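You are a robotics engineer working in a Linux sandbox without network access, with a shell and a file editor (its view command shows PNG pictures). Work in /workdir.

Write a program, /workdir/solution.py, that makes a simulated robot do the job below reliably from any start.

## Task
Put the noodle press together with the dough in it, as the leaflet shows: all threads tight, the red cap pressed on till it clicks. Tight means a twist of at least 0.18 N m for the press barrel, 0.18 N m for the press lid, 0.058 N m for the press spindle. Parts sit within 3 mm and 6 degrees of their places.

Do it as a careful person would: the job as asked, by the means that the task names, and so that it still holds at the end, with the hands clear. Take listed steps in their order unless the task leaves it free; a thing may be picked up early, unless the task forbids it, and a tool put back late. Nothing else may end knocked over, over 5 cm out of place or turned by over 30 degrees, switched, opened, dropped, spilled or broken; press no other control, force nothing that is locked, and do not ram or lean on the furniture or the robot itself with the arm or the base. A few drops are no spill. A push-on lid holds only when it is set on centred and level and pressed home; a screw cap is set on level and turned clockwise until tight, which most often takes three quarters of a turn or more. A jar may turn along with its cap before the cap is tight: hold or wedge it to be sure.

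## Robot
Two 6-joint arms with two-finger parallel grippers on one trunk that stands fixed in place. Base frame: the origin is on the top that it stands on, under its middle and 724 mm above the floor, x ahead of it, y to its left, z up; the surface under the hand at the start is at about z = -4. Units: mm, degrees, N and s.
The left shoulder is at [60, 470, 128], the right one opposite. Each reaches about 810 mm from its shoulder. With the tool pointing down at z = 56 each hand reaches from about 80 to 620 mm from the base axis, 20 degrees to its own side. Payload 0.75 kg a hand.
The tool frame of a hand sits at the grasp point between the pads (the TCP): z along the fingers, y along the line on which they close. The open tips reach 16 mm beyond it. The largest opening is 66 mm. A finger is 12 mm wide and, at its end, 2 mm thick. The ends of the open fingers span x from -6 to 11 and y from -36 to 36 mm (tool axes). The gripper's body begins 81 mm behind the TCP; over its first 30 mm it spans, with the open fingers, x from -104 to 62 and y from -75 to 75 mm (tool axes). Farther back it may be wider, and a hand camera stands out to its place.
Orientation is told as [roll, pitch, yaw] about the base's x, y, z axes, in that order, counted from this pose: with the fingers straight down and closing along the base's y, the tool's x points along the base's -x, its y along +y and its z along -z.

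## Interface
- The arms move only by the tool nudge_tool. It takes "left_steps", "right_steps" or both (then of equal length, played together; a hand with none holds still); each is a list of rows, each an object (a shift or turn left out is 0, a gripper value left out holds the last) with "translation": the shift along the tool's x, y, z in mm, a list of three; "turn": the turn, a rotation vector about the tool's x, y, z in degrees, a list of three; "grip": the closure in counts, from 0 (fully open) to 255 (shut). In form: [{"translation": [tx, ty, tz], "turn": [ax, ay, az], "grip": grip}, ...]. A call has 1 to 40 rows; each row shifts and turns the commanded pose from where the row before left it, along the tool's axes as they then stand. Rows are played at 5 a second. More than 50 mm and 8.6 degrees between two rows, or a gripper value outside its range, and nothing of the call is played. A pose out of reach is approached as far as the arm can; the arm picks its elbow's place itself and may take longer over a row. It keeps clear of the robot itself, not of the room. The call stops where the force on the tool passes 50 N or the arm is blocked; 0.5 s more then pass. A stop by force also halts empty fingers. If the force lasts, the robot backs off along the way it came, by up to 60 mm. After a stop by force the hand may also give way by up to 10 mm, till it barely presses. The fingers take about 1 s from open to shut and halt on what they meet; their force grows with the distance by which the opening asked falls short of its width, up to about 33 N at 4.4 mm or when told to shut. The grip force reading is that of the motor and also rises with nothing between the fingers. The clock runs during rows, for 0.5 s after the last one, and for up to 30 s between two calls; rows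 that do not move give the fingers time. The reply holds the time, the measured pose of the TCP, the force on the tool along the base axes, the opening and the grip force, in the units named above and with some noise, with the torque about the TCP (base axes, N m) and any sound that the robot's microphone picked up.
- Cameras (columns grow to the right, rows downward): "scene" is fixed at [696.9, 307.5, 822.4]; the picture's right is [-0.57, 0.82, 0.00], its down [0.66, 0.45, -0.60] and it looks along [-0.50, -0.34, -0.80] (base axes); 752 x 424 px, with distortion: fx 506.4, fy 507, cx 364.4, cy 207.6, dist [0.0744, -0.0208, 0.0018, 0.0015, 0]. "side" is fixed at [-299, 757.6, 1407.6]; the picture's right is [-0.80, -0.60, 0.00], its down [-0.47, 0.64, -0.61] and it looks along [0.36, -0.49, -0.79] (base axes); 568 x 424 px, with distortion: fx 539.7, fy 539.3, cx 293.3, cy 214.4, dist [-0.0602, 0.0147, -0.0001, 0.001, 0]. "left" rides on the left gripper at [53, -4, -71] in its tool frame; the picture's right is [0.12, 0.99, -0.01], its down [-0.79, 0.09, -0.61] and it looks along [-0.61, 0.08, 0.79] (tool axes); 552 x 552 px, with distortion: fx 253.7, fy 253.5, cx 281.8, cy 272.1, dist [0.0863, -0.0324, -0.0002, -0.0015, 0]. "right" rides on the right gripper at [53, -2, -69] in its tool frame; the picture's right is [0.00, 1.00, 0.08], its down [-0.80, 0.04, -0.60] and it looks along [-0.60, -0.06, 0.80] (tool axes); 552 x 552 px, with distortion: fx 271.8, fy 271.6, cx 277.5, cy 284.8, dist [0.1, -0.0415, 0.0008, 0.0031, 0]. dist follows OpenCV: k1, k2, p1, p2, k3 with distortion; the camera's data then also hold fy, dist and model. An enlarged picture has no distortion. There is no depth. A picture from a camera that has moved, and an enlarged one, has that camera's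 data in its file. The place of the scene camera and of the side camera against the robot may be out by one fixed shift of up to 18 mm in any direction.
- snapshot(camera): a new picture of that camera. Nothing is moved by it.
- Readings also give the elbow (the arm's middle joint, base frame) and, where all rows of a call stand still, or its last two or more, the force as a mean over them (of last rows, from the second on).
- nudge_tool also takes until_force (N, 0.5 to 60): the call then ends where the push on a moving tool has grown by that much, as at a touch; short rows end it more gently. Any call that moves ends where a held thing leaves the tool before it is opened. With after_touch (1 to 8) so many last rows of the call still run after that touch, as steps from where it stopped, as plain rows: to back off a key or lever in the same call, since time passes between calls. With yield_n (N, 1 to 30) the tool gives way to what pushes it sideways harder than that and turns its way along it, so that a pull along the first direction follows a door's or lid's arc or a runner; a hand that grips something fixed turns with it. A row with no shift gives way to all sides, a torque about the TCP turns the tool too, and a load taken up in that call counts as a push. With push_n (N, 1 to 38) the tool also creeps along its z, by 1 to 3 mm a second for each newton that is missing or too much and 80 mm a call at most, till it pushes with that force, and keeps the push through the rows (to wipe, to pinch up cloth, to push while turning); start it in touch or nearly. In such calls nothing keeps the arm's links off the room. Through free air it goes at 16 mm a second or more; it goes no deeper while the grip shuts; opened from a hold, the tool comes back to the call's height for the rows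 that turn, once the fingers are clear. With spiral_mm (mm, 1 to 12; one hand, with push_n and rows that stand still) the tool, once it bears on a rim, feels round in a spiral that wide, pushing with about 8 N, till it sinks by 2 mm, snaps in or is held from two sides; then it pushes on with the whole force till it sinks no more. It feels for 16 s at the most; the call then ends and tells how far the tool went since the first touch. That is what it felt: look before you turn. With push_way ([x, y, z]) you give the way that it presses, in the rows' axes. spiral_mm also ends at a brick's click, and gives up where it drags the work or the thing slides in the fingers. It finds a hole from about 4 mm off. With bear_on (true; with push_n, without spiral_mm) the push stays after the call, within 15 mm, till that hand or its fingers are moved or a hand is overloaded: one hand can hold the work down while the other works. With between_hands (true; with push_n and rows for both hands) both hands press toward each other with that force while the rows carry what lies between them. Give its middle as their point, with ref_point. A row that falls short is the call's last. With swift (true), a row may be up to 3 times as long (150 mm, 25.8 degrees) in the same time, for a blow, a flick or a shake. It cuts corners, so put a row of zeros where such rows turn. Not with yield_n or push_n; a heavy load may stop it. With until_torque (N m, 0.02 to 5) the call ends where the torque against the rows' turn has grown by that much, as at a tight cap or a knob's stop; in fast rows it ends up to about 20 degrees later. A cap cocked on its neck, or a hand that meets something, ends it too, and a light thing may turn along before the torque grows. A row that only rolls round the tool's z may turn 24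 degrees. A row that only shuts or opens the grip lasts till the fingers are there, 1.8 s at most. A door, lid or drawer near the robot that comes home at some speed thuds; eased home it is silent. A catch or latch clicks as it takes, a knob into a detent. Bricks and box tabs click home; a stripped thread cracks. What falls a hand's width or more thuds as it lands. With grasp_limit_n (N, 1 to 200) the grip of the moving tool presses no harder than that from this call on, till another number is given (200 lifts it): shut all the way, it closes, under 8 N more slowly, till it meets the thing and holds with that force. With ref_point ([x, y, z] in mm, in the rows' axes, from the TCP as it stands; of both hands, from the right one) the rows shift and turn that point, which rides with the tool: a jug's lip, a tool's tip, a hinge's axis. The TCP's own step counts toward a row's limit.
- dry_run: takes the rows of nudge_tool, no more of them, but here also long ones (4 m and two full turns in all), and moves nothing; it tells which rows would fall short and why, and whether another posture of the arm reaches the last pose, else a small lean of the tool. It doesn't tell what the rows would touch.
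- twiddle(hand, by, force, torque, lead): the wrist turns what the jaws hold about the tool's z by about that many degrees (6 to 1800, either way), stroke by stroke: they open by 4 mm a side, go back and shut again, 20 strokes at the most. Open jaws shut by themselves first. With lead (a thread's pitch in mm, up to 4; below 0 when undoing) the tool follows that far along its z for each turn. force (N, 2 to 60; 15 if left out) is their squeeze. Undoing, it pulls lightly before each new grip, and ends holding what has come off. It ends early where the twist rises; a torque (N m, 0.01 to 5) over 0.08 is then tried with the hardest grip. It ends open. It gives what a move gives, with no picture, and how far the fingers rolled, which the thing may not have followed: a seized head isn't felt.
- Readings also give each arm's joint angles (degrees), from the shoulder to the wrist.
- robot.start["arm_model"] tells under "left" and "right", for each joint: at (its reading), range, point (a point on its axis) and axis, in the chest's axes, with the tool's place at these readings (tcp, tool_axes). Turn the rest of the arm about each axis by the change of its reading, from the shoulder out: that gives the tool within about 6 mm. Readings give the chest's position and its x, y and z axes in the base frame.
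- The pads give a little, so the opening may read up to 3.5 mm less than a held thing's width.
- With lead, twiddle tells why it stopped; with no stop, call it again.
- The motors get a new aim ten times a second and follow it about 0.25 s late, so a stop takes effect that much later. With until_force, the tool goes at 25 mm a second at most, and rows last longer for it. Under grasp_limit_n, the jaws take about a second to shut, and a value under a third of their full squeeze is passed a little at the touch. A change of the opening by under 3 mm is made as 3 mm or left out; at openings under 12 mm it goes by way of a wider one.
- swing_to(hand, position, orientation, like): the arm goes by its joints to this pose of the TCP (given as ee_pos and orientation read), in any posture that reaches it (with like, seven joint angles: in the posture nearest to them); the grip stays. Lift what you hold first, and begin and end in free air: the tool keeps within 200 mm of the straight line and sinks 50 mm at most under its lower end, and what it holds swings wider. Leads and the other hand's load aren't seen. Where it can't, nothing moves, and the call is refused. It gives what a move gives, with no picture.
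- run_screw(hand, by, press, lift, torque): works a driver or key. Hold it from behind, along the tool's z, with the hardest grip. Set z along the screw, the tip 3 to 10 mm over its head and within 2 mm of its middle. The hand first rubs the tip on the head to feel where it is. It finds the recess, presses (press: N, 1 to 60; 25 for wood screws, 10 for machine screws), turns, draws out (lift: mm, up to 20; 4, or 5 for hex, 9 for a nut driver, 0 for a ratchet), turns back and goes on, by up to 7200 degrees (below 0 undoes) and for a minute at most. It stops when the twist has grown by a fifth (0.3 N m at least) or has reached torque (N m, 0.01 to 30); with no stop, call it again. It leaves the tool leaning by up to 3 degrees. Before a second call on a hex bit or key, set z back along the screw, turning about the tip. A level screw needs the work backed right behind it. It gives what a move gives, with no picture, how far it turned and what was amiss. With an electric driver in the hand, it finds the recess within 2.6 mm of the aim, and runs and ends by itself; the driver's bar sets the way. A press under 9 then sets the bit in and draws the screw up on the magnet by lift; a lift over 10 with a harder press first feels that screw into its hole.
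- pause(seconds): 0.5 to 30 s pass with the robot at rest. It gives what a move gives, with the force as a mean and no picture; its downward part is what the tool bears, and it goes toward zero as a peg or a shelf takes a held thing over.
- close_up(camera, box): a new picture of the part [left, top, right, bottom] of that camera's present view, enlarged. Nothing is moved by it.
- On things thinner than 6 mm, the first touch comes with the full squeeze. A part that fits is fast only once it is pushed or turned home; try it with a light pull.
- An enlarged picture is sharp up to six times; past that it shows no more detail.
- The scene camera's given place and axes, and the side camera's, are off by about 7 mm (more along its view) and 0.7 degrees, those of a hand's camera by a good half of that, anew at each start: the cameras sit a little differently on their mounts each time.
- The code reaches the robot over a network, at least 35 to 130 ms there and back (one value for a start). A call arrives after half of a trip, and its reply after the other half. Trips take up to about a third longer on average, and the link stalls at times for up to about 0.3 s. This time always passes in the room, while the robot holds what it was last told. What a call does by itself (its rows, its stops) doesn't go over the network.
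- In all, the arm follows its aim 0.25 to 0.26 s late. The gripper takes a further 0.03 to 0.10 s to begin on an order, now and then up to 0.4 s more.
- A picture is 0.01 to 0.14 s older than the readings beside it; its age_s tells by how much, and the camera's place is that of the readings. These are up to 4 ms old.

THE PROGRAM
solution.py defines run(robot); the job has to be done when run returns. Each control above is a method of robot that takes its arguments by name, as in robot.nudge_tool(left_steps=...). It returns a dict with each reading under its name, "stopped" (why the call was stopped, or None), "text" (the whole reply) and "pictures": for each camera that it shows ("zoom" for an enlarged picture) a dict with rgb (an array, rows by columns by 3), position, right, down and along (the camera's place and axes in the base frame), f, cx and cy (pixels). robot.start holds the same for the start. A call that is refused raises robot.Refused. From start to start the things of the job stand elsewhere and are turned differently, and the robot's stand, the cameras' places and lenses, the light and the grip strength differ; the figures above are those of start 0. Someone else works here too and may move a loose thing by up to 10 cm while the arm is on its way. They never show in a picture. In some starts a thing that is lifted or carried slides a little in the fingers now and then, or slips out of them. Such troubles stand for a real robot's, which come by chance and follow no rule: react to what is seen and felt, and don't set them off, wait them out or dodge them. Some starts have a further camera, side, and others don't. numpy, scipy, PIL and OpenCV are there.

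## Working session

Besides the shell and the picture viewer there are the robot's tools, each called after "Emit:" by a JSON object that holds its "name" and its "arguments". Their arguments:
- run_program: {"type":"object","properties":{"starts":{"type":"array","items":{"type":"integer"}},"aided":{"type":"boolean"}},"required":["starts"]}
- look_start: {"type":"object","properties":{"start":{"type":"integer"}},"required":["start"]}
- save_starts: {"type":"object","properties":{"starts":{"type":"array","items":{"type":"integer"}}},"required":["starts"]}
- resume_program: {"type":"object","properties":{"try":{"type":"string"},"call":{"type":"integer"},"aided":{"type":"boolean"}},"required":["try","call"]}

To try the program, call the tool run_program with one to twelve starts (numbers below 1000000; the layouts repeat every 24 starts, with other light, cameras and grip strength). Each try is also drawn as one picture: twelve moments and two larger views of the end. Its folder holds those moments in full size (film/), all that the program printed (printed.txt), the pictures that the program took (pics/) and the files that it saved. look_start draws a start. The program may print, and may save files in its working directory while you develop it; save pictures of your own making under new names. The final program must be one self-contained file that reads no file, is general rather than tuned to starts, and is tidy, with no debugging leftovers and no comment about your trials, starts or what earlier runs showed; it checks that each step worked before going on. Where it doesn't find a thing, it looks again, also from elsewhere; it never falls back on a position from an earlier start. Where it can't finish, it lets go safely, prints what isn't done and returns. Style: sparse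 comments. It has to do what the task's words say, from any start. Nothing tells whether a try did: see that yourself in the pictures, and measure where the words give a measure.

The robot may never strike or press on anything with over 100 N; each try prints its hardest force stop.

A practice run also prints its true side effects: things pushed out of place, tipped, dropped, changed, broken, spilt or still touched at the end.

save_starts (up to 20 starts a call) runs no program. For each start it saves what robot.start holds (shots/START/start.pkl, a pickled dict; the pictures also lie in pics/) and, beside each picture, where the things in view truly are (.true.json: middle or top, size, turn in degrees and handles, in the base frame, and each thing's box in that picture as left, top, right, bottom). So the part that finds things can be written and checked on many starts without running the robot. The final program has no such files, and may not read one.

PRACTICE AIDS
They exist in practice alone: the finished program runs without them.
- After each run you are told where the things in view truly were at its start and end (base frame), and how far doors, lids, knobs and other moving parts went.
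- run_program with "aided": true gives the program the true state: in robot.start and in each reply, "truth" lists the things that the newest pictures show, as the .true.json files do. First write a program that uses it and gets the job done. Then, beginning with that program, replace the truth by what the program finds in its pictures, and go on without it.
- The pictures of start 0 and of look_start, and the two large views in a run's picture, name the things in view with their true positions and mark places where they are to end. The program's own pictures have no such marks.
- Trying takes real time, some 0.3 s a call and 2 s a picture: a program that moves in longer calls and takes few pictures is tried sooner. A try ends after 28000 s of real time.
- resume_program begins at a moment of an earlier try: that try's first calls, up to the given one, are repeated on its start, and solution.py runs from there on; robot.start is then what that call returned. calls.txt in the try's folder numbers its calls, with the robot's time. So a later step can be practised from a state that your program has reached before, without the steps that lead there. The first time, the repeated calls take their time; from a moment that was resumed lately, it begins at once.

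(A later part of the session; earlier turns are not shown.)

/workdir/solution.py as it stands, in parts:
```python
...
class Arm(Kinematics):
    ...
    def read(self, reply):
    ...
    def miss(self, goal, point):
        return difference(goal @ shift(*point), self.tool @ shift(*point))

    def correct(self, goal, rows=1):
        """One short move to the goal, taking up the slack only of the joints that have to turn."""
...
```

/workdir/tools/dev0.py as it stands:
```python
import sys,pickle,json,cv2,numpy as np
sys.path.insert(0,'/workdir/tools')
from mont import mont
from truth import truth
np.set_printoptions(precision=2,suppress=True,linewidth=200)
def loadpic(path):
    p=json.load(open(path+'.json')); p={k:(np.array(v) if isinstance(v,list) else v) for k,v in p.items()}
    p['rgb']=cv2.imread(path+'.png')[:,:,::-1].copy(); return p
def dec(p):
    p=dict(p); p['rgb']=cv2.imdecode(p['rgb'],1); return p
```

```bash
cd /workdir && cat src/a_base.py src/b_shapes.py src/c_parts.py src/d_fit.py
```

```text
import math

import cv2
import numpy as np
from scipy.spatial.transform import Rotation

X, Y, Z = np.eye(3)
DOWN = np.diag([-1.0, 1.0, -1.0])


# ---------------------------------------------------------------- frames

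def unit(v):
    return v / np.maximum(np.linalg.norm(v, axis=-1, keepdims=True), 1e-12)


def length(v):
    return float(np.linalg.norm(v))


def rot(vector):
    return cv2.Rodrigues(np.asarray(vector, float))[0]


def rotvec(matrix):
    return Rotation.from_matrix(matrix[:3, :3]).as_rotvec()


def frame(axes=None, at=(0, 0, 0)):
    m = np.eye(4)
    if axes is not None:
        m[:3, :3] = axes[:3, :3]
    m[:3, 3] = at
    return m


def shift(x=0.0, y=0.0, z=0.0):
    return frame(at=(x, y, z))


def turn(axis, degrees):
    return frame(rot(np.asarray(axis) * math.radians(degrees)))


def inv(m):
    return frame(m[:3, :3].T, -m[:3, :3].T @ m[:3, 3])


def carry(m, points):
    return np.asarray(points, float) @ m[:3, :3].T + m[:3, 3]


def moved(m, twist):
    """The frame shifted by twist[:3] and turned about its own origin by twist[3:]."""
    return frame(rot(twist[3:6]) @ m[:3, :3], m[:3, 3] + twist[:3])


def difference(a, b):
    return np.r_[a[:3, 3] - b[:3, 3], rotvec(a[:3, :3] @ b[:3, :3].T)]


def angle_between(a, b):
    return math.degrees(math.atan2(length(np.cross(a, b)), float(np.dot(a, b))))


def heading(v):
    return math.degrees(math.atan2(v[1], v[0]))


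def wrapped(degrees, period=360.0):
    return (degrees + period / 2) % period - period / 2


def swing(a, b):
    """The least rotation that takes direction a to direction b."""
    return turn(unit(np.cross(a, b)), angle_between(a, b))


# ---------------------------------------------------------------- shapes

class Lathe:
    """A solid of revolution, given by an anticlockwise outline of (radius, height)."""

    def __init__(self, outline, place=None, smooth=()):
        self.a = np.array(outline, float)
        self.d = np.roll(self.a, -1, axis=0) - self.a
        self.normal = unit(self.d[:, ::-1] * [1, -1])
        self.corner_normal = unit(self.normal + np.roll(self.normal, 1, axis=0))
        self.creases = [i for i, (r, _) in enumerate(self.a) if r > 0 and i not in smooth]
        self.place = np.eye(4) if place is None else place

    def edges(self, eye, step):
        """Points, tangents, outward normals and outline positions of creases and silhouettes."""
        spot, phi, normal, upright = [], [], [], []
        far, toward = math.hypot(eye[0], eye[1]), math.atan2(eye[1], eye[0])
        for i, (r, z) in enumerate(self.a):
            count = int(np.clip(2 * math.pi * r / step, 12, 120)) if r > 0 else 0
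            ring = (np.arange(count) + 0.37 * i) * 2 * math.pi / max(count, 1)
            if i not in self.creases:
                facing = np.c_[far * np.cos(ring - toward) - r, 0 * ring + eye[2] - z] @ self.normal[[i - 1, i]].T
                ring = ring[facing.prod(axis=1) < 0]
            spot += [i] * len(ring)
            phi += list(ring)
            normal += [self.corner_normal[i]] * len(ring)
            upright += [False] * len(ring)
        for i, (a, d, n) in enumerate(zip(self.a, self.d, self.normal)):
            reach = n[0] * a[0] + n[1] * (a[1] - eye[2])
            if n[0] > 0.05 and abs(reach) < n[0] * far:
                count = max(1, round(length(d) / step))
                for side in (-1, 1):
                    spot += list(i + (np.arange(count) + 0.5) / count)
                    phi += [toward + side * math.acos(reach / (n[0] * far))] * count
                    normal += [n] * count
                    upright += [True] * count
        spot, phi = np.array(spot, float), np.array(phi)
        out = np.c_[np.cos(phi), np.sin(phi), 0 * phi]
        along = spun(unit(self.d[spot.astype(int)]), out)
        tangents = np.where(np.array(upright)[:, None], along, np.cross(Z, out))
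        return spun(self.outline_at(spot), out), tangents, spun(np.array(normal), out), spot

    def outline_at(self, spot):
        return self.a[spot.astype(int)] + self.d[spot.astype(int)] * (spot % 1)[:, None]

    def on_outline(self, r, z):
        r, z = r - self.a[:, 0], z - self.a[:, 1]
        along = (r * self.d[:, 0] + z * self.d[:, 1]) / (self.d ** 2).sum(1)
        return (along >= 0) & (along <= 1) & (abs(r * self.normal[:, 0] + z * self.normal[:, 1]) < 0.01)

    def hides(self, points, eye):
        (x, y, z), (dx, dy, dz) = points.T[:, :, None], (eye - points).T[:, :, None]
        nr, nz = self.normal.T
        rest = (self.normal * self.a).sum(1) - nz * z
        a = nr ** 2 * (dx * dx + dy * dy) - (nz * dz) ** 2 + 1e-9
        b = nr ** 2 * (x * dx + y * dy) + rest * nz * dz
        root = np.sqrt(np.maximum(b * b - a * (nr ** 2 * (x * x + y * y) - rest ** 2), 0))
        t = np.array([-b - root, -b + root]) / a
        hit = (t > 0) & (t < 1) & self.on_outline(np.hypot(x + t * dx, y + t * dy), z + t * dz)
        return hit.any(axis=(0, 2))


class Square(Lathe):
    """Like a Lathe, but of square section; the outline gives half the width."""

    FACES = np.array([X, Y, -X, -Y])

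    def edges(self, eye, step):
        rows = []
        for out in self.FACES:
            side = np.cross(Z, out)
            for i in self.creases:
                (r, z), (nr, nz) = self.a[i], self.corner_normal[i]
                for u in np.linspace(-0.8, 0.8, max(3, round(2 * r / step))):
                    rows.append((r * (out + u * side) + z * Z, side, nr * out + nz * Z, i))
            for i, (a, d, n) in enumerate(zip(self.a, self.d, self.normal)):
                if a[0] > 0 and abs(n[0]) > 0.9:
                    for u in np.linspace(0.1, 0.9, max(3, round(length(d) / step))):
                        r, z = a + u * d
                        rows.append((r * (out + side) + z * Z, Z, n[0] * (out + side), i + u))
        return tuple(np.array(column, float) for column in zip(*rows))

    def hides(self, points, eye):
        (x, y, z), (dx, dy, dz) = points.T[:, :, None], (eye - points).T[:, :, None]
        nr, nz = self.normal.T
        r, dr = np.array([x, y, -x, -y]), np.array([dx, dy, -dx, -dy])
        t = ((self.normal * self.a).sum(1) - nr * r - nz * z) / (nr * dr + nz * dz + 1e-9)
        wide = np.maximum(abs(x + t * dx), abs(y + t * dy))
        return ((t > 0) & (t < 1) & self.on_outline(wide, z + t * dz)).any(axis=(0, 2))


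class Fingers:
    """The outline of both fingers as the hand's own camera sees it, in the tool frame."""

    CORNERS = np.array([[16.27, 18.98, -24], [8.49, 1.68, 15.09], [8.56, 0.01, 15.04],
                        [-1.19, -0.11, 14.79], [-22.61, 5.85, -44]])
    place = np.eye(4)

    def __init__(self, gap):
        self.sides = [(self.CORNERS + Y * gap / 2) * [1, side, 1] for side in (-1, 1)]

    def edges(self, eye, step):
        rows = [(a + u * (b - a), unit(b - a), Z, 0)
                for side in self.sides for a, b, count in zip(side, side[1:], (24, 2, 12, 24))
                for u in np.linspace(0, 1, count + 2)[1:-1]]
        return tuple(np.array(column, float) for column in zip(*rows))

    def hides(self, points, eye):
        return np.zeros(len(points), bool)

    def cover(self, view, tool):
        for side in self.sides:
            p = view.project(carry(tool, side))
            p[[0, 4]] = p[[1, 3]] + 12000 * unit(p[[0, 4]] - p[[1, 3]])
            cv2.fillPoly(view.free, [np.int32(p)], 0)
            cv2.polylines(view.free, [np.int32(p)], False, 0, 7)


def spun(rz, out):
    return out * rz[:, :1] + Z * rz[:, 1:]


class Body:
    """A shape, which is a list of solids, at a pose and a scale."""

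    def __init__(self, solids, pose, scale):
        self.solids, self.pose, self.scale = solids, pose, scale

    def local(self, solid, points):
        return carry(inv(solid.place), carry(inv(self.pose), points) / self.scale)

    def hides(self, points, eye):
        return np.any([s.hides(self.local(s, points), self.local(s, eye)) for s in self.solids], axis=0)

    def edges(self, eye, step):
        """Points and tangents of the edges that can be seen from eye."""
        found = []
        for k, solid in enumerate(self.solids):
            points, tangents, normals, spot = solid.edges(self.local(solid, eye), step)
            axes = (self.pose @ solid.place)[:3, :3].T
            points = carry(self.pose, carry(solid.place, points) * self.scale)
            found.append((points, tangents @ axes, normals @ axes, spot + 100 * k))
        points, tangents, normals, spot = map(np.concatenate, zip(*found))
        seen = ~self.hides(points + 0.08 * normals, eye)
        return points[seen], tangents[seen], spot[seen]
STAND = [Lathe([(54, 0), (70, 0), (72, 3.3), (72, 10), (70.05, 13.1), (53.95, 13.1), (51.95, 10.4), (51.95, 3.3)], smooth=(0, 1)),
         Lathe([(19, 54.3), (35.9, 54.3), (35.9, 62), (26.3, 62), (26.3, 72), (25.2, 74), (23.7, 72.7), (23.7, 70), (19, 70)], smooth=(4, 7))]
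DIE = [Lathe([(0, 0), (22, 0), (23, 1), (23, 9), (22, 10), (0, 10)])]
PISTON = [Lathe([(0, 0), (21.9, 0), (22.9, 1), (22.9, 11), (21.9, 12), (7, 12), (7, 25), (6, 26), (0, 26)])]
LID = [Lathe([(27, 0), (31, 0), (31, 16.5), (29.5, 18), (12.5, 18), (12.5, 30), (7.5, 30), (6, 28.5), (6, 14), (27, 14)])]
BARREL = [Lathe([(27, 0), (30.5, 0), (30.5, 14), (29, 15.5), (26.5, 15.5), (26.5, 83), (26.5, 94), (25.5, 95), (23.5, 95), (23.5, 12), (27, 12)])]
SPINDLE = [Lathe([(0, 0), (4, 0), (5.3, 1.3), (5.3, 56), (11, 56), (11, 68), (3, 68), (3, 90), (2, 91), (0, 91)])]
CAP = [Lathe([(0, 0), (9.75, 0), (9.75, 10), (8.5, 14), (5, 16), (0, 16)], smooth=(3, 4))]


# ---------------------------------------------------------------- fitting shapes to edges

class View:
    """A picture without distortion, with the camera's pose and a mask of what the fingers leave free."""

    def __init__(self, rgb, f, centre, pose, free=None):
        self.rgb, self.f, self.centre, self.pose = rgb, f, np.array(centre, float), pose
        self.free = np.ones(rgb.shape[:2], np.uint8) if free is None else free
        self.log = np.log(rgb.astype(np.float32) + 25)
        self.blurs = {}

    @property
    def eye(self):
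        return self.pose[:3, 3]

    def project(self, points):
        p = (np.asarray(points, float) - self.eye) @ self.pose[:3, :3]
        return p[..., :2] / np.maximum(p[..., 2:], 1e-3) * self.f + self.centre

    def rays(self, pixels):
        p = (np.asarray(pixels, float) - self.centre) / self.f
        return np.concatenate([p, np.ones_like(p[..., :1])], axis=-1) @ self.pose[:3, :3].T

    def on_level(self, pixels, z):
        rays = self.rays(pixels)
        return self.eye + rays * (z - self.eye[2]) / np.minimum(rays[..., 2:], -1e-3)

    def shows(self, points):
        return lookup(self.free, self.project(points)) > 0

    def pixel_size(self, point):
        return float((point - self.eye) @ self.pose[:3, 2]) / self.f

    def blurred(self, sigma):
        if sigma not in self.blurs:
            self.blurs[sigma] = cv2.GaussianBlur(self.log, (0, 0), sigma)
        return self.blurs[sigma]

    def crossings(self, pixels, normals, reach, most=8):
        """Offsets and strengths of the sharp edges met along each normal."""
        pitch = max(1, round(reach / 14))
        offsets = np.arange(-math.ceil(reach / pitch) - 3, math.ceil(reach / pitch) + 4) * pitch
        line = pixels[:, None] + offsets[:, None] * normals[:, None]
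        image, aside = self.blurred(0.6 * pitch), normals[:, None, ::-1] * [pitch, -pitch]
        profile = np.mean([cv2.remap(image, np.float32(line + k * aside), None, cv2.INTER_LINEAR,
                                     borderMode=cv2.BORDER_REPLICATE) for k in (-3, -1.5, 0, 1.5, 3)], axis=0)
        slope = np.gradient(profile, axis=1)
        tint = slope - slope.mean(axis=2, keepdims=True)
        slope = np.sqrt((slope ** 2 + 3 * tint ** 2).mean(axis=2))
        sharp = slope - cv2.erode(slope, np.ones((1, 7), np.uint8))
        left, mid, right = slope[:, :-2], slope[:, 1:-1], slope[:, 2:]
        peak = (mid > left) & (mid >= right) & (lookup(self.free, line[:, 1:-1]) > 0)
        strength = peak * sharp[:, 1:-1] ** 2 / (sharp[:, 1:-1] ** 2 + 0.018 ** 2)
        at = offsets[1:-1] + peak * pitch * (right - left) / np.maximum(2 * (2 * mid - left - right), 1e-9)
        best = np.argsort(-strength, axis=1)[:, :most]
        return np.take_along_axis(at, best, 1), np.take_along_axis(strength, best, 1)


def lookup(image, pixels):
    u, v = np.moveaxis(np.rint(np.clip(pixels, -1, 1e5)).astype(int), -1, 0)
    inside = (u >= 0) & (v >= 0) & (u < image.shape[1]) & (v < image.shape[0])
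    return image[v * inside, u * inside] * inside.reshape(inside.shape + (1,) * (image.ndim - 2))


def outline(view, body, others=(), spacing=6.0):
    """The body's unhidden edge points, with their pixels and their normals in the picture."""
    step = max(0.8, spacing * abs(view.pixel_size(body.pose[:3, 3])))
    points, tangents, spot = body.edges(view.eye, step)
    seen = view.shows(points)
    for other in others:
        seen[seen] = ~other.hides(points[seen] + 0.3 * unit(view.eye - points[seen]), view.eye)
    points, pixels = points[seen], view.project(points[seen])
    normals = unit(view.project(points + 0.01 * tangents[seen]) - pixels)[:, ::-1] * [1, -1]
    return points, pixels, normals, spot[seen]


class Fit:
    """Finds the x, within spread of zero, for which the bodies place(x) lie best on the views' edges."""

    def __init__(self, views, place, spread, others=(), rounds=(1, 0.5, 0.2, 0.05), paired=False):
        self.views, self.place, self.others, self.paired = views, place, list(others), paired
        self.spread = np.array(spread, float)
        self.u = np.zeros(len(spread))
        self.support, self.count = 0.0, 0
        self.random = np.random.default_rng(0)
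        for share in rounds:
            self.improve(share)
        self.x = self.u * self.spread
        self.bodies = place(self.x)

    def measure(self, share):
        bodies = self.place(self.u * self.spread)
        nudged = [self.place((self.u + 1e-3 * e) * self.spread) for e in np.eye(len(self.u))]
        for k, body in enumerate(bodies):
            for view in [self.views[k]] if self.paired else self.views:
                points, pixels, normals, _ = outline(view, body, bodies[:k] + bodies[k + 1:] + self.others)
                if len(points) < 5:
                    continue
                local = carry(inv(body.pose), points) / body.scale
                slope = np.array([((view.project(carry(b[k].pose, local * b[k].scale)) - pixels) * normals).sum(1)
                                  for b in nudged]).T * 1e3
                wobble = share * math.sqrt((slope ** 2).sum(1).mean())
                at, strength = view.crossings(pixels, normals, min(2.5 * wobble + 3, 60))
                blur = max(0.7, 0.2 * wobble, 0.1 / view.pixel_size(points.mean(0)))
                yield slope / blur, at / blur, strength

    def improve(self, share):
        found = list(self.measure(share))
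        if not found:
            self.support, self.count = 0.0, 0
            return
        slope, at, strength = map(np.concatenate, zip(*found))
        size = len(self.u)
        trust = min(0.5, 80 / len(at))

        def match(steps, width):
            return strength * np.exp(-0.5 * ((at - (steps @ slope.T)[..., None]) / width) ** 2)

        def merit(steps, width):
            return trust * match(steps, width).max(2).sum(1) - 0.25 * ((self.u + steps) ** 2).sum(1)

        steps = self.random.normal(0, share, (150 if share > 0.1 else 5, size))
        steps = np.vstack([np.zeros(size), steps[np.argsort(-merit(steps, 2.0))[:11]]])
        for width in (2.0, 2.0, 1.6, 1.3, 1.0, 1.0, 1.0):
            weights = match(steps, width)
            weights /= weights.sum(2, keepdims=True) + 0.25
            total = weights.sum(2)
            stiffness = trust * (slope.T * total[:, None]) @ slope
            pull = trust * (weights * at).sum(2) @ slope - 0.5 * self.u
            steps = np.linalg.solve(stiffness + 0.5 * np.eye(size), pull[..., None])[..., 0]
        best = int(np.argmax(merit(steps, 1.0)))
        self.u = self.u + steps[best]
        self.support, self.count = float(match(steps[best:best + 1], 1.5).max(2).mean()), len(at)
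        self.covariance = np.linalg.inv(stiffness[best] + 0.01 * np.eye(size)) * np.outer(self.spread, self.spread)
```

```bash
cd /workdir && cat src/e_arm.py src/f_calib.py src/x3.py
```

```text
# ---------------------------------------------------------------- arms

LINKS = np.array([[0, 0, 0], [0, 0, 0], [59.55, 0, 300], [0, 0, 200], [0, 0, 100], [0, 0, 199.72]])
JOINT_AXES = (Z, Y, Y, Z, Y, Z)
JOINT_LOW = np.radians([-170, -95, 26, -130, 14, -171])
JOINT_HIGH = np.radians([170, 66, 165, 130, 123, 171])
USUAL_JOINTS = np.radians([0, 20, 70, 0, 90, 0])
# Prior spread of joint offsets, joint gains, sag per N m, base shift and camera mount.
ERROR_SPREAD = np.r_[np.radians([2, 1, 1, 4, 2.5, 1.5]), [0.003] * 6, np.radians([0.03, 0.1]),
                     [1.5] * 3, [0.4, 0.3, 0.6], np.radians([0.1] * 3)]
WIDEST = 66.0


class Trouble(Exception):
    """A step did not go as planned."""


class Kinematics:
    """One arm's chain, as its motors read it and, with the estimated errors, as it truly stands."""

    def __init__(self, shoulder):
        self.shoulder = shoulder
        self.errors = np.zeros(len(ERROR_SPREAD))

    def forward(self, q):
        axes, at, lines = np.eye(3), self.shoulder, []
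        for link, axis, angle in zip(LINKS, JOINT_AXES, q):
            at = at + axes @ link
            axes = axes @ rot(axis * angle)
            lines.append((axes @ axis, at))
        return frame(axes, at), *np.swapaxes(lines, 0, 1)

    def inverse(self, pose, roll=0.0):
        wrist = pose[:3, 3] - LINKS[5, 2] * pose[:3, 2] - self.shoulder
        upper, fore, far = length(LINKS[2]), 300.0, length(wrist)
        crook = math.atan2(LINKS[2, 0], LINKS[2, 2])
        bend = math.acos(min(1.0, (far ** 2 - upper ** 2 - fore ** 2) / (2 * upper * fore)))
        lean = math.acos(wrist[2] / far) - math.atan2(fore * math.sin(bend), upper + fore * math.cos(bend))
        waist = math.atan2(wrist[1], wrist[0])
        m = (rot(Z * waist) @ rot(Y * (lean + bend))).T @ pose[:3, :3]
        return np.array([waist, lean - crook, bend + crook, math.atan2(m[1, 2], m[0, 2]),
                         math.acos(np.clip(m[2, 2], -1, 1)),
                         roll + wrapped(math.atan2(m[2, 1], -m[2, 0]) - roll, 2 * math.pi)])

    def jacobian(self, q, point):
        _, axes, origins = self.forward(q)
        return np.hstack([np.cross(axes, point - origins), axes]).T

    def gravity(self, q, load=0.0):
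        pose, axes, o = self.forward(q)
        centres = np.array([0.3 * o[1] + 0.7 * o[2], (o[2] + o[3]) / 2, (o[3] + o[4]) / 2,
                            carry(pose, [-8, 0, -116]), o[5]])
        weights = 0.00981 * np.array([0.8, 0.32, 0.41, 0.72, load]) * (np.arange(1, 6) >= np.arange(6)[:, None])
        lever = weights @ centres - weights.sum(1)[:, None] * o
        return lever[:, 0] * axes[:, 1] - lever[:, 1] * axes[:, 0]

    def error_terms(self, q, load):
        return np.hstack([np.eye(6), np.diag(q - USUAL_JOINTS), np.diag(self.gravity(q, load) - 4)[:, 1:3]])

    def true_pose(self, q, load=0.0):
        return shift(*self.errors[14:17]) @ self.forward(q + self.error_terms(q, load) @ self.errors[:14])[0]

    def true_inverse(self, pose, roll=0.0, load=0.0):
        q = self.inverse(shift(*-self.errors[14:17]) @ pose, roll)
        return q - self.error_terms(q - self.errors[:6], load) @ self.errors[:14]

    def lag(self, q, load):
        """How far the joints' aims have to lead them: against gravity, and either way against friction."""
        torque = self.gravity(q, load)
        return (-np.radians([0, 0.165, 0.14, 0.5, 0.5, 0] * torque),
                np.radians([0.27, 0.12 + 0.075 * abs(torque[1]), 0.42, 0.07, 0.05, 0.25]))


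def within_limits(q, margin=0.0):
    return bool(np.all(q > JOINT_LOW + math.radians(margin)) and np.all(q < JOINT_HIGH - math.radians(margin)))


def row(step):
    return {"translation": step[:3, 3].tolist(), "turn": np.degrees(rotvec(step)).tolist()}


class Arm(Kinematics):
    def __init__(self, robot, name):
        start, model = robot.start, robot.start["arm_model"][name]
        chest = frame(np.array(start["chest axes"]).T, start["chest position"])
        super().__init__(np.round(chest[:3, 3]) + model["point"][1])
        self.robot, self.name, self.side = robot, name, np.sign(self.shoulder[1])
        self.lens = start["pictures"].get(name) or robot.snapshot(camera=name)["pictures"][name]
        tool = chest @ frame(np.array(model["tool_axes"]).T, model["tcp"])
        self.given_mount = inv(frame(rot(rotvec(tool)), tool[:3, 3])) @ camera_pose(self.lens)
        self.mount = self.given_mount
        self.load, self.aim = 0.0, None
        self.read(start)

    def read(self, reply):
        self.reply = reply
        self.gap = reply[self.name + "_finger_gap"]
        axes = Rotation.from_euler("xyz", reply[self.name + "_orientation"], degrees=True).as_matrix() @ DOWN
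        pose = frame(axes, reply[self.name + "_ee_pos"])
        q = np.radians(np.delete(reply[self.name + "_joint angles"], 2))
        q[[0, 3, 5]] *= -self.side
        weight = np.repeat([1 / 0.08, 1 / 0.0007], 3)
        self.q = q + np.linalg.lstsq(np.vstack([self.jacobian(q, pose[:3, 3]) * weight[:, None], np.eye(6) / 0.0005]),
                                     np.r_[difference(pose, self.forward(q)[0]) * weight, np.zeros(6)], rcond=None)[0]
        return reply

    @property
    def tool(self):
        return self.true_pose(self.q, self.load)

    @property
    def camera(self):
        return self.tool @ moved(self.mount, self.errors[17:])

    def joints_for(self, pose, roll=None):
        return self.true_inverse(pose, self.q[5] if roll is None else roll, self.load)

    def play(self, rows, **options):
        self.read(self.robot.nudge_tool(**{self.name + "_steps": rows}, **options))
        if self.reply["stopped"] or "push_n" in options or "yield_n" in options:
            self.aim = None
        return self.reply

    def steer(self, aims, still=1, **options):
        """Play rows through these joint aims."""
        if self.aim is None:
            self.aim = self.q + self.lag(self.q, self.load)[0]
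        poses = [self.forward(q)[0] for q in [self.aim, *aims]]
        rows = [row(inv(a) @ b) for a, b in zip(poses, poses[1:])] + [{}] * still
        self.aim = aims[-1]
        for first in range(0, len(rows), 40):
            if self.play(rows[first:first + 40], **options)["stopped"]:
                raise Trouble(f"the {self.name} arm was stopped: {self.reply['stopped']}")

    def follow(self, path, speed=30.0, **options):
        """Follow a dense path of joint readings, at most speed mm a row, easing in and out."""
        path = np.array([self.q, *path])
        poses = [self.forward(q)[0] for q in path]
        steps = np.array([difference(b, a) for a, b in zip(poses, poses[1:])])
        cost = np.maximum(np.linalg.norm(steps[:, :3], axis=1) / speed, np.linalg.norm(steps[:, 3:], axis=1) / 0.115)
        cost = np.r_[0, np.cumsum(cost + 1e-6)]
        pace = np.convolve(np.ones(math.ceil(cost[-1])), np.ones(3 if cost[-1] * speed > 12 else 2))
        marks = np.cumsum(pace) / pace.sum() * cost[-1]
        aims, last = [], self.q
        sag, friction = self.lag(last, self.load)
        way = np.zeros(6) if self.aim is None else np.clip((self.aim - last - sag) / friction, -1, 1)
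        for q in np.array([np.interp(marks, cost, joint) for joint in path.T]).T:
            sag, friction = self.lag(q, self.load)
            way, last = np.clip(way + 6 * (q - last) / friction, -1, 1), q
            aims.append(q + sag + 0.85 * way * friction)
        self.steer(aims, **options)

    def line(self, start, goal, roll):
        step = difference(goal, start)
        path = []
        for share in np.linspace(0, 1, 2 + int(length(step[:3]) / 12 + length(step[3:]) / 0.1))[1:]:
            path.append(self.joints_for(moved(start, share * step), roll))
            roll = path[-1][5]
        return path

    def glide(self, goal, speed=12.0):
        self.follow(self.line(self.tool, goal, self.q[5]), speed)

    def miss(self, goal, point):
        return difference(goal @ shift(*point), self.tool @ shift(*point))

    def correct(self, goal, rows=1):
        """One short move to the goal, taking up the slack only of the joints that have to turn."""
        want = self.joints_for(goal)
        sag, friction = self.lag(want, self.load)
        lead = 0 * sag if self.aim is None else self.aim - self.q - sag
        way = np.sign(want - self.q)
        need = np.clip(abs(want - self.q) / np.radians([0.08, 0.12, 0.15, 0.1, 0.1, 0.3]), 0, 1)
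        lead += need * way * np.maximum(0.65 * friction - way * lead, 0)
        self.steer([want + sag + lead - left * (want - self.q) for left in np.linspace(1, 0, rows + 1)[1:]])

    def settle(self, goal, point=(0, 0, 12), across=0.6, height=1.0, tries=8):
        for _ in range(tries):
            miss = self.miss(goal, point)
            if length(miss[:2]) < across and abs(miss[2]) < height and length(miss[3:]) < 0.02:
                return True
            self.correct(goal)
        return False

    def set_gap(self, gap, force=200):
        grip = int(np.clip(round(255 * (1 - gap / WIDEST)), 0, 255))
        self.play([{"grip": grip}, {}, {}], grasp_limit_n=force)

    def snap(self, points=None):
        """A picture from the hand's camera, enlarged round the given points."""
        lens, size = self.lens, self.lens["rgb"].shape[0]
        box = [0, 0, size, size]
        if points is not None:
            p = carry(inv(self.camera), points)
            p = np.clip(p[:, :2] / np.maximum(p[:, 2:], 5), -1.15, 1.15)
            r = np.minimum((p ** 2).sum(1, keepdims=True), 1.3)
            p = p * (1 + lens["dist"][0] * r + lens["dist"][1] * r * r) * lens["f"] + [lens["cx"], lens["cy"]]
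            side = int(np.clip(np.ptp(p, axis=0).max(), size / 5, size))
            left, top = np.clip((p.min(0) + p.max(0) - side) / 2, 0, size - side).astype(int).tolist()
            box = [left, top, left + side, top + side]
        picture = self.robot.close_up(camera=self.name, box=box)["pictures"]["zoom"]
        self.q = self.inverse(camera_pose(picture) @ inv(self.given_mount), self.q[5])
        view = View(picture["rgb"], picture["f"], (picture["cx"], picture["cy"]), self.camera)
        Fingers(self.gap).cover(view, self.tool)
        return view


def camera_pose(picture):
    axes = np.array([picture["right"], picture["down"], picture["along"]]).T
    return frame(rot(rotvec(axes)), picture["position"])


# ---------------------------------------------------------------- calibration

def calibrate_mount(arm):
    """Find the camera's true place on the hand from the outline of the fingers at two openings."""
    shots = []
    for gap in (24.0, WIDEST):
        arm.set_gap(gap)
        view = arm.snap(carry(arm.tool, [[4, -62, 0], [4, 62, 0]]))
        shots.append((View(view.rgb, view.f, view.centre, arm.given_mount), Fingers(arm.gap)))
    mount, support = fit_mount(shots, arm.given_mount)
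    if support < 0.6:
        raise Trouble(f"the {arm.name} camera does not show its fingers clearly")
    arm.mount = mount


def fit_mount(shots, given):
    grid = np.stack(np.meshgrid(*[np.arange(-n, n + 1, 1.0) for n in (14, 12, 18)]), -1).reshape(-1, 3)
    merit = -1e-4 * (grid ** 2).sum(1)
    for view, fingers in shots:
        points, _, normals, _ = outline(view, Body([fingers], np.eye(4), 1.0))
        normals *= 4 * np.sign(points[:, 1:2])
        grey, pixels = view.blurred(1.5).mean(2), view.project(points[::2] + grid[:, None])
        merit += np.clip(lookup(grey, pixels - normals[::2]) - lookup(grey, pixels + normals[::2]), -0.4, 0.4).mean(1)
    eye, offset = frame(at=given[:3, 3]), shift(*grid[np.argmax(merit)])

    def hand(x):
        return offset @ moved(eye, x) @ inv(eye)

    spread = np.repeat([1.5, 0.005], 3)
    fit = Fit([view for view, _ in shots], lambda x: [Body([f], hand(x), 1.0) for _, f in shots], spread, paired=True)
    return inv(hand(fit.x)) @ given, fit.support


class Calibration:
    """Both arms' errors, the parts' scale and the board's height, from sightings of things upright on the board."""

    def __init__(self, arms):
        self.arms, self.sightings = arms, []
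        self.scale, self.board = 0.955, 7.0

    def add(self, arm, mark, pose, height, covariance):
        """pose is that of the point which lies height (unscaled) above the foot of the thing called mark."""
        seen = inv(arm.camera) @ pose
        seen[:3, 3] /= self.scale
        noise = covariance[:5, :5] + np.diag([0.3, 0.3, 0.4, 0.003, 0.003]) ** 2
        self.sightings.append((arm, arm.q, arm.error_terms(arm.q, arm.load), mark, seen, height,
                               np.linalg.inv(np.linalg.cholesky(noise))))

    def linearised(self, sighting, marks):
        arm, q, terms, mark, seen, height, whiten = sighting
        size = len(ERROR_SPREAD)
        q = q + terms @ arm.errors[:14]
        tool = arm.forward(q)[0]
        camera = tool @ moved(arm.mount, arm.errors[17:])
        pose = camera @ frame(seen, seen[:3, 3] * self.scale)
        ray, axes = pose[:3, 3] - camera[:3, 3], tool[:3, :3]
        slope = np.zeros((6, 2 * size + 2 + 2 * len(marks)))
        own = slope[:, self.arms.index(arm) * size:]
        own[:, :14] = arm.jacobian(q, pose[:3, 3]) @ terms
        own[:3, 14:23] = np.hstack([np.eye(3), axes, np.cross(axes.T, ray).T])
        own[3:, 20:23] = axes
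        slope[:3, 2 * size:2 * size + 2] = np.c_[ray / self.scale - height * Z, -Z]
        slope[:2, 2 * size + 2 + 2 * marks.index(mark):][:, :2] = -np.eye(2)
        miss = np.r_[pose[:3, 3] + arm.errors[14:17] - (self.board + height * self.scale) * Z, -pose[1, 2], pose[0, 2]]
        return whiten @ slope[:5], whiten @ miss

    def solve(self, rounds=1):
        marks = list(dict.fromkeys(s[3] for s in self.sightings))
        spread = np.r_[ERROR_SPREAD, ERROR_SPREAD, 0.025, 6.0, [1e4] * 2 * len(marks)]
        size = len(ERROR_SPREAD)
        for _ in range(rounds):
            slope, miss = map(np.array, zip(*[self.linearised(s, marks) for s in self.sightings]))
            slope *= spread
            now = np.r_[self.arms[0].errors, self.arms[1].errors, self.scale - 0.955, self.board - 7.0,
                        np.zeros(2 * len(marks))] / spread
            weight = np.ones(len(miss))
            for _ in range(6):
                a = (slope * weight[:, None, None]).reshape(-1, len(now))
                step = -np.linalg.solve(a.T @ a + np.eye(len(now)), a.T @ (miss * weight[:, None]).ravel() + now)
                self.misses = ((miss + slope @ step) ** 2).sum(1)
                weight = (1 + self.misses / 12) ** -0.5
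            step *= spread
            for k, arm in enumerate(self.arms):
                arm.errors = arm.errors + step[k * size:(k + 1) * size]
            self.scale += step[2 * size]
            self.board += step[2 * size + 1]

import pickle,time
def coarse(v,body,reach=150):
    P,px,n,_=outline(v,body)
    im=v.blurred(2.0); gx=cv2.Sobel(im,-1,1,0)/8; gy=cv2.Sobel(im,-1,0,1)/8
    a=(gx*gx-gy*gy).sum(2); b=(2*gx*gy).sum(2); m=(gx*gx+gy*gy).sum(2)+0.02**2
    F=cv2.GaussianBlur(np.dstack([a/m,b/m]),(0,0),2)
    g=np.arange(-reach,reach+1,3); S=np.stack(np.meshgrid(g,g),-1).reshape(-1,2)
    sel=slice(None,None,max(1,len(px)//150)); px=px[sel];n=n[sel]
    sc=(lookup(F,px+S[:,None])*np.c_[n[:,0]**2-n[:,1]**2,2*n[:,0]*n[:,1]]).sum((1,2))
    s=S[sc.argmax()]; c=px.mean(0)
    v.pose=frame(swing(v.rays(c+s),v.rays(c))@v.pose,v.eye)
def run(robot):
    np.set_printoptions(precision=2,suppress=True,linewidth=200)
    L=open('log.txt','w'); out=[]
    T={t['name']:t for t in robot.start['truth']}
    arms=[Arm(robot,'left'),Arm(robot,'right')]; cal=Calibration(arms)
    def go(a,q):
        a.follow(list(np.linspace(a.q,q,12)[1:]),40)
    def home(a): return np.radians([-10*a.side,-15,100,0,95,0])
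    for a in arms:
        m=a.forward(a.q)[0]; a.aim=a.q
        go(a,np.radians([-35*a.side,0,90,0,90,0])); calibrate_mount(a); go(a,home(a))
    rng=np.random.default_rng(0)
    for a in arms:
        for name,t in T.items():
            if name in('beech board','noodle press leaflet','napkin'): continue
            c=np.array(t['centre'])
            if length(c[:2]-a.shoulder[:2])>(640 if 'stand' in name else 540): continue
            n=0
            for k in range(300):
                el=(75,60,50,40,30,65,35,55)[n]; yaw=rng.uniform(-180,180); d=rng.uniform(125,150)+max(t['size'])*.45
                m=turn(Z,yaw)@turn(Y,el-90+17)@frame(DOWN); m[:3,3]=c-carry(turn(Z,yaw)@turn(Y,el),d*X)-m[:3,:3]@a.mount[:3,3]
                q=a.joints_for(m,0)
                if not within_limits(q,3) or m[2,3]<(115 if c[1]<-150 else 90) or m[0,3]>440 or (length(m[:2,3]-T['noodle press stand']['centre'][:2])<140 and m[2,3]<115): continue
                up=lambda m:frame(m,[*(a.shoulder[:2]+unit(m[:2,3]-a.shoulder[:2])*min(430,length(m[:2,3]-a.shoulder[:2]))),max(190,m[2,3])])
                q1=a.joints_for(up(a.tool));q2=a.joints_for(up(m),q[5])
                if not within_limits(q2): continue
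                a.follow([*np.linspace(a.q,q1,4),*np.linspace(q1,q2,12),*np.linspace(q2,q,4)],35,still=2)
                ms=[a.miss(m,(0,0,12))[:3]]
                if n in(0,1):
                    for i in range(7): a.correct(m); ms.append(a.miss(m,(0,0,12))[:3])
                    print('settle',' '.join('%.1f/%.1f'%(length(x[:2]),x[2]) for x in ms),file=L)
                n+=1
                rad=max(t['size'])*.6+(20 if sum(s[0] is a for s in cal.sightings)<3 else 8)
                v=a.snap(c+rad*np.vstack([a.camera[:3,:2].T,-a.camera[:3,:2].T]))
                if 'stand' in name:
                    p0=v.pose; b=Body(STAND,shift(c[0],c[1],cal.board),cal.scale); coarse(v,b,90); B=p0@inv(v.pose)@b.pose@shift(z=30); B[:3,:3]=np.eye(3); v.pose=p0
                    f=Fit([v],lambda x:[Body(STAND,moved(B,np.r_[x,0])@shift(z=-30*cal.scale),cal.scale)],(3,3,5,.05,.05),rounds=(1,.7,.5,.3,.15,.05))
                    if f.support>.55: cal.add(a,name,f.bodies[0].pose@shift(z=30*cal.scale),30,f.covariance); cal.solve(2)
                    print(name,round(f.support,2),f.bodies[0].pose[:3,3]-[c[0],c[1],t['foot_top_z'][0]],f.x[3:]*57,round(cal.scale,4),round(cal.board,2),file=L,flush=True)
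                out.append(dict(name=name,h=a.name,q=a.q,png=cv2.imencode('.png',v.rgb)[1],f=v.f,c=v.centre))
        a.glide(shift(z=80)@a.tool); go(a,home(a))
    for a in arms: print(a.errors/ERROR_SPREAD,file=L)
    print(cal.misses,file=L); L.close()
    pickle.dump((out,{a.name:(a.errors,a.mount) for a in arms},cal.scale,cal.board),open('views.pkl','wb'))
```

View /workdir/start0/pics/000_scene.png

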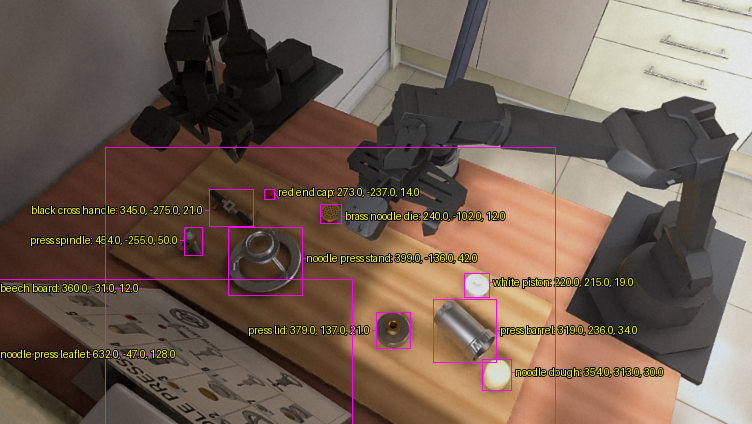

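```bash
cd /workdir && cat tools/dev1.py tools/truth.py tools/mont.py; cat shots/0/pics/000_scene.true.json | head -80; ls v | head -50
```

```text
from dev0 import *
for f in('a_base','b_shapes','c_parts','d_fit','e_arm','f_calib'): exec(open(f'/workdir/src/{f}.py').read())
def mkview(p):
    R=Rotation.from_matrix(np.array([p['right'],p['down'],p['along']]).T).as_matrix()
    return View(p['rgb'],p['f'],(p['cx'],p['cy']),frame(R,p['position']))
def draw(v,bodies,k=1.0,others=(),flip=True,gamma=0.8):
    im=cv2.resize(((v.rgb[:,:,::-1]/255.)**gamma*255).astype(np.uint8),None,fx=k,fy=k,interpolation=cv2.INTER_CUBIC)
    for b in bodies:
        for u in outline(v,b,[o for o in list(bodies)+list(others) if o is not b])[1]:
            cv2.circle(im,tuple(np.rint(((u+.5)*k-.5)*16).astype(int)),14,(0,255,0),-1,cv2.LINE_AA,4)
    return im[::-1,::-1].copy() if flip else im
def coarse(v,body,reach=150):
    P,px,n,_=outline(v,body)
    im=v.blurred(2.0); gx=cv2.Sobel(im,-1,1,0)/8; gy=cv2.Sobel(im,-1,0,1)/8
    a=(gx*gx-gy*gy).sum(2); b=(2*gx*gy).sum(2); m=(gx*gx+gy*gy).sum(2)+0.02**2
    F=cv2.GaussianBlur(np.dstack([a/m,b/m]),(0,0),2)
    g=np.arange(-reach,reach+1,3); S=np.stack(np.meshgrid(g,g),-1).reshape(-1,2)
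    sel=slice(None,None,max(1,len(px)//150)); px=px[sel];n=n[sel]
    sc=(lookup(F,px+S[:,None])*np.c_[n[:,0]**2-n[:,1]**2,2*n[:,0]*n[:,1]]).sum((1,2))
    s=S[sc.argmax()]; c=px.mean(0)
    v.pose=frame(swing(v.rays(c+s),v.rays(c))@v.pose,v.eye)
def anchor(v,body,spread=(2,2,2,.03,.03,.001),rounds=(1,.7,.4,.2,.05),mid=0):
    """move the view so that it agrees with the body"""
    B=body.pose@shift(z=mid)
    f=Fit([v],lambda x:[Body(body.solids,moved(B,x)@shift(z=-mid),body.scale)],spread,rounds=rounds)
    v.pose=body.pose@inv(f.bodies[0].pose)@v.pose
    return f
def bundle(views,bodies,solids,free,iters=6,tie=None):
    """free: list of groups of (solid,vertex,coord) moving together"""
    for it in range(iters):
        wid=max(0.9,3*0.7**it)
        A=[];b=[];W=[];n=len(free)+6*len(views)
        for k,(v,body) in enumerate(zip(views,bodies)):
            P,px,nr,spot=outline(v,body,spacing=3)
            if len(P)<5: continue
            J=np.zeros((len(P),n))
            dp=lambda D:((v.project(P+1e-3*D)-px)*nr).sum(1)*1e3
            for j,e in enumerate(np.eye(3)):
                J[:,len(free)+6*k+j]=dp(e); J[:,len(free)+6*k+3+j]=dp(np.cross(e,P-body.pose[:3,3]))/50
            for j,g in enumerate(free):
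                for (si,vi,c) in g:
                    s=solids[si]; sp=spot-100*si; m=len(s.a)
                    w=np.where((sp>=0)&(sp<m),np.maximum(0,1-abs((sp-vi+m/2)%m-m/2)),0)
                    L=body.local(s,P); D=(unit(L*[1,1,0]) if type(s) is Lathe else L*[1,1,0]/abs(L[:,:2]).max(1,keepdims=True)) if c==0 else np.tile(Z,(len(P),1))
                    J[:,j]+=w*dp(D@(body.pose@s.place)[:3,:3].T*body.scale)
            at,st=v.crossings(px,nr,10)
            w=st*np.exp(-.5*(at/wid)**2); w/=w.sum(1,keepdims=True)+.25
            A.append(J);W.append(w.sum(1));b.append((w*at).sum(1))
        A=np.vstack(A);W=np.concatenate(W);b=np.concatenate(b)
        H=(A.T*W)@A+np.eye(n)*0.5
        d=np.linalg.solve(H,A.T@b)
        for j,g in enumerate(free):
            for (si,vi,c) in g: solids[si].a[vi,c]+=d[j]
        for s in solids:
            cr=s.creases; s.__init__(s.a,s.place); s.creases=cr
        for k,(v,body) in enumerate(zip(views,bodies)):
            x=d[len(free)+6*k:][:6]/[1,1,1,50,50,50]; v.pose=body.pose@inv(moved(body.pose,x))@v.pose
    for s in solids: print([tuple(float(x) for x in np.round(a,2)) for a in s.a])
def accumulate(V,B,rr,zz,res=.15,k=4):
    r=np.arange(*rr,res);z=np.arange(*zz,res); A=np.zeros((len(z),len(r)))
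    for v,b in zip(V,B):
        im=v.blurred(.6); gx=cv2.Sobel(im,-1,1,0)/8; gy=cv2.Sobel(im,-1,0,1)/8; m=(gx*gx+gy*gy).sum(2)+0.08**2
        F=np.dstack([(gx*gx-gy*gy).sum(2)/m,(2*gx*gy).sum(2)/m])*v.free[...,None]
        for ph in np.random.rand()+np.arange(0,6.28,6.28/max(24,400//len(V))):
            o=np.array([np.cos(ph),np.sin(ph),0]); P=r[None,:,None]*o+z[:,None,None]*Z
            px=v.project(carry(b.pose,P*b.scale)); t=unit(v.project(carry(b.pose,(P+.01*np.cross(Z,o))*b.scale))-px)
            g=cv2.remap(F,np.float32(px),None,1); A+=np.maximum(0,-(g[...,0]*(t[...,0]**2-t[...,1]**2)+g[...,1]*2*t[...,0]*t[...,1])-.5*np.hypot(g[...,0],g[...,1]))
    im=cv2.resize(cv2.applyColorMap(np.uint8(255*((A-A.min())/(A.max()-A.min()))**1.3),cv2.COLORMAP_INFERNO)[::-1],None,fx=k,fy=k,interpolation=1)
    tp=lambda a,c:(int((a-r[0])/res*k+k/2),int((z[-1]-c)/res*k+k/2))
    for a in range(int(rr[0]),int(rr[1]),2): cv2.putText(im,str(a),(tp(a,0)[0]-8,im.shape[0]-8),0,.4,(255,255,255)); cv2.line(im,(tp(a,0)[0],im.shape[0]-6),(tp(a,0)[0],im.shape[0]),(255,255,255))
    for a in range(int(zz[0]),int(zz[1]),2): cv2.putText(im,'-'+str(a),(0,tp(0,a)[1]+3),0,.4,(255,255,255))
    for s in B[0].solids: cv2.polylines(im,[np.array([tp(*a) for a in s.a])],True,(0,255,0))
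    return im
import json,glob
def truth(s):
    t={}
    for k in (s%24,s%24+24):
        for f in glob.glob(f'/workdir/shots/{k}/pics/*.true.json'):
            for th in json.load(open(f))['things']: t[th['name']]=th
    return t
import sys, cv2, numpy as np
def mont(ims, cols, out, scale=1.0, labels=None):
    ims=[cv2.imread(i) if isinstance(i,str) else i for i in ims]
    if scale!=1: ims=[cv2.resize(i,None,fx=scale,fy=scale,interpolation=cv2.INTER_AREA if scale<1 else cv2.INTER_CUBIC) for i in ims]
    h=max(i.shape[0] for i in ims); w=max(i.shape[1] for i in ims)
    rows=(len(ims)+cols-1)//cols
    M=np.zeros((rows*h,cols*w,3),np.uint8)
    for k,i in enumerate(ims):
        r,c=divmod(k,cols); M[r*h:r*h+i.shape[0],c*w:c*w+i.shape[1]]=i
        if labels: cv2.putText(M,str(labels[k]),(c*w+4,r*h+16),0,0.5,(0,255,255),1)
    cv2.imwrite(out,M)
if __name__=='__main__':
    out,cols,scale=sys.argv[1],int(sys.argv[2]),float(sys.argv[3])
    fs=sys.argv[4:]
    mont(fs,cols,out,scale,['/'.join(f.split('/')[-3:]) for f in fs])
{"time_s": 0.0, "things": [{"name": "noodle press stand", "centre": [399.0, -136.0, 42.0], "size": [135.0, 135.0, 70.0], "yaw": -6.0, "tilt": 0, "foot_top_z": [7.0, 76.0], "box": [228, 227, 302, 295]}, {"name": "brass noodle die", "centre": [240.0, -102.0, 12.0], "size": [43.0, 43.0, 9.0], "yaw": -10.0, "tilt": 0, "foot_top_z": [7.0, 16.0], "box": [320, 204, 341, 223]}, {"name": "noodle dough", "centre": [354.0, 313.0, 30.0], "size": [39.0, 37.0, 47.0], "yaw": -97.0, "tilt": 0, "foot_top_z": [7.0, 54.0], "box": [482, 359, 511, 390]}, {"name": "white piston", "centre": [220.0, 215.0, 19.0], "size": [43.0, 43.0, 24.0], "yaw": -142.0, "tilt": 0, "foot_top_z": [7.0, 31.0], "box": [464, 273, 489, 297]}, {"name": "black cross handle", "centre": [345.0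, -275.0, 21.0], "size": [124.0, 20.0, 13.0], "yaw": 83.0, "tilt": 15, "foot_top_z": [12.0, 30.0], "box": [209, 189, 253, 226]}, {"name": "press barrel", "centre": [319.0, 236.0, 34.0], "size": [57.0, 57.0, 89.0], "yaw": -105.0, "tilt": 93, "foot_top_z": [3.0, 65.0], "box": [433, 299, 496, 362]}, {"name": "press lid", "centre": [379.0, 137.0, 21.0], "size": [58.0, 58.0, 28.0], "yaw": -150.0, "tilt": 0, "foot_top_z": [7.0, 35.0], "box": [376, 312, 410, 348]}, {"name": "press spindle", "centre": [454.0, -255.0, 50.0], "size": [21.0, 21.0, 86.0], "yaw": 60.0, "tilt": 0, "foot_top_z": [7.0, 92.0], "box": [184, 227, 202, 255]}, {"name": "red end cap", "centre": [273.0, -237.0, 14.0], "size": [19.0, 18.0, 15.0], "yaw": -34.0, "tilt": 0, "foot_top_z": [7.0, 22.0], "box": [264, 189, 274, 199]}, {"name": "beech board", "centre": [360.0, -31.0, 12.0], "size": [771.0, 320.0, 32.0], "yaw": -86.0, "tilt": 0, "foot_top_z": [-4.0, 28.0], "box": [105, 147, 555, 429]}, {"name": "noodle press leaflet", "centre": [632.0, -47.0, 128.0], "size": [420.0, 193.0, 265.0], "yaw": -87.0, "tilt": 0, "foot_top_z": [-4.0, 261.0], "box": [-3, 279, 352, 432]}]}a.jpg
a.png
b.jpg
c.jpg
finger.pkl
obs.pkl
p003.pkl
```

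```bash
cd /workdir && python - <<'E'
s=open('src/x3.py').read()
s=s.replace("        for name,t in T.items():\n","        for name,t in sorted(T.items(),key=lambda i:'stand' not in i[0]):\n")
s=s.replace("            for k in range(300):\n","            for k in range(400):\n                if n==8: break\n")
s=s.replace("(640 if 'stand'","(740 if 'stand'")
s=s.replace("                if n in(0,1):\n                    for i in range(7): a.correct(m); ms.append(a.miss(m,(0,0,12))[:3])\n","                if n in(0,):\n                    for i in range(2): a.correct(m); ms.append(a.miss(m,(0,0,12))[:3])\n")
open('src/x3.py','w').write(s)
E
cat src/[a-f]_*.py src/x3.py > solution.py
```

```text
(no output)
```

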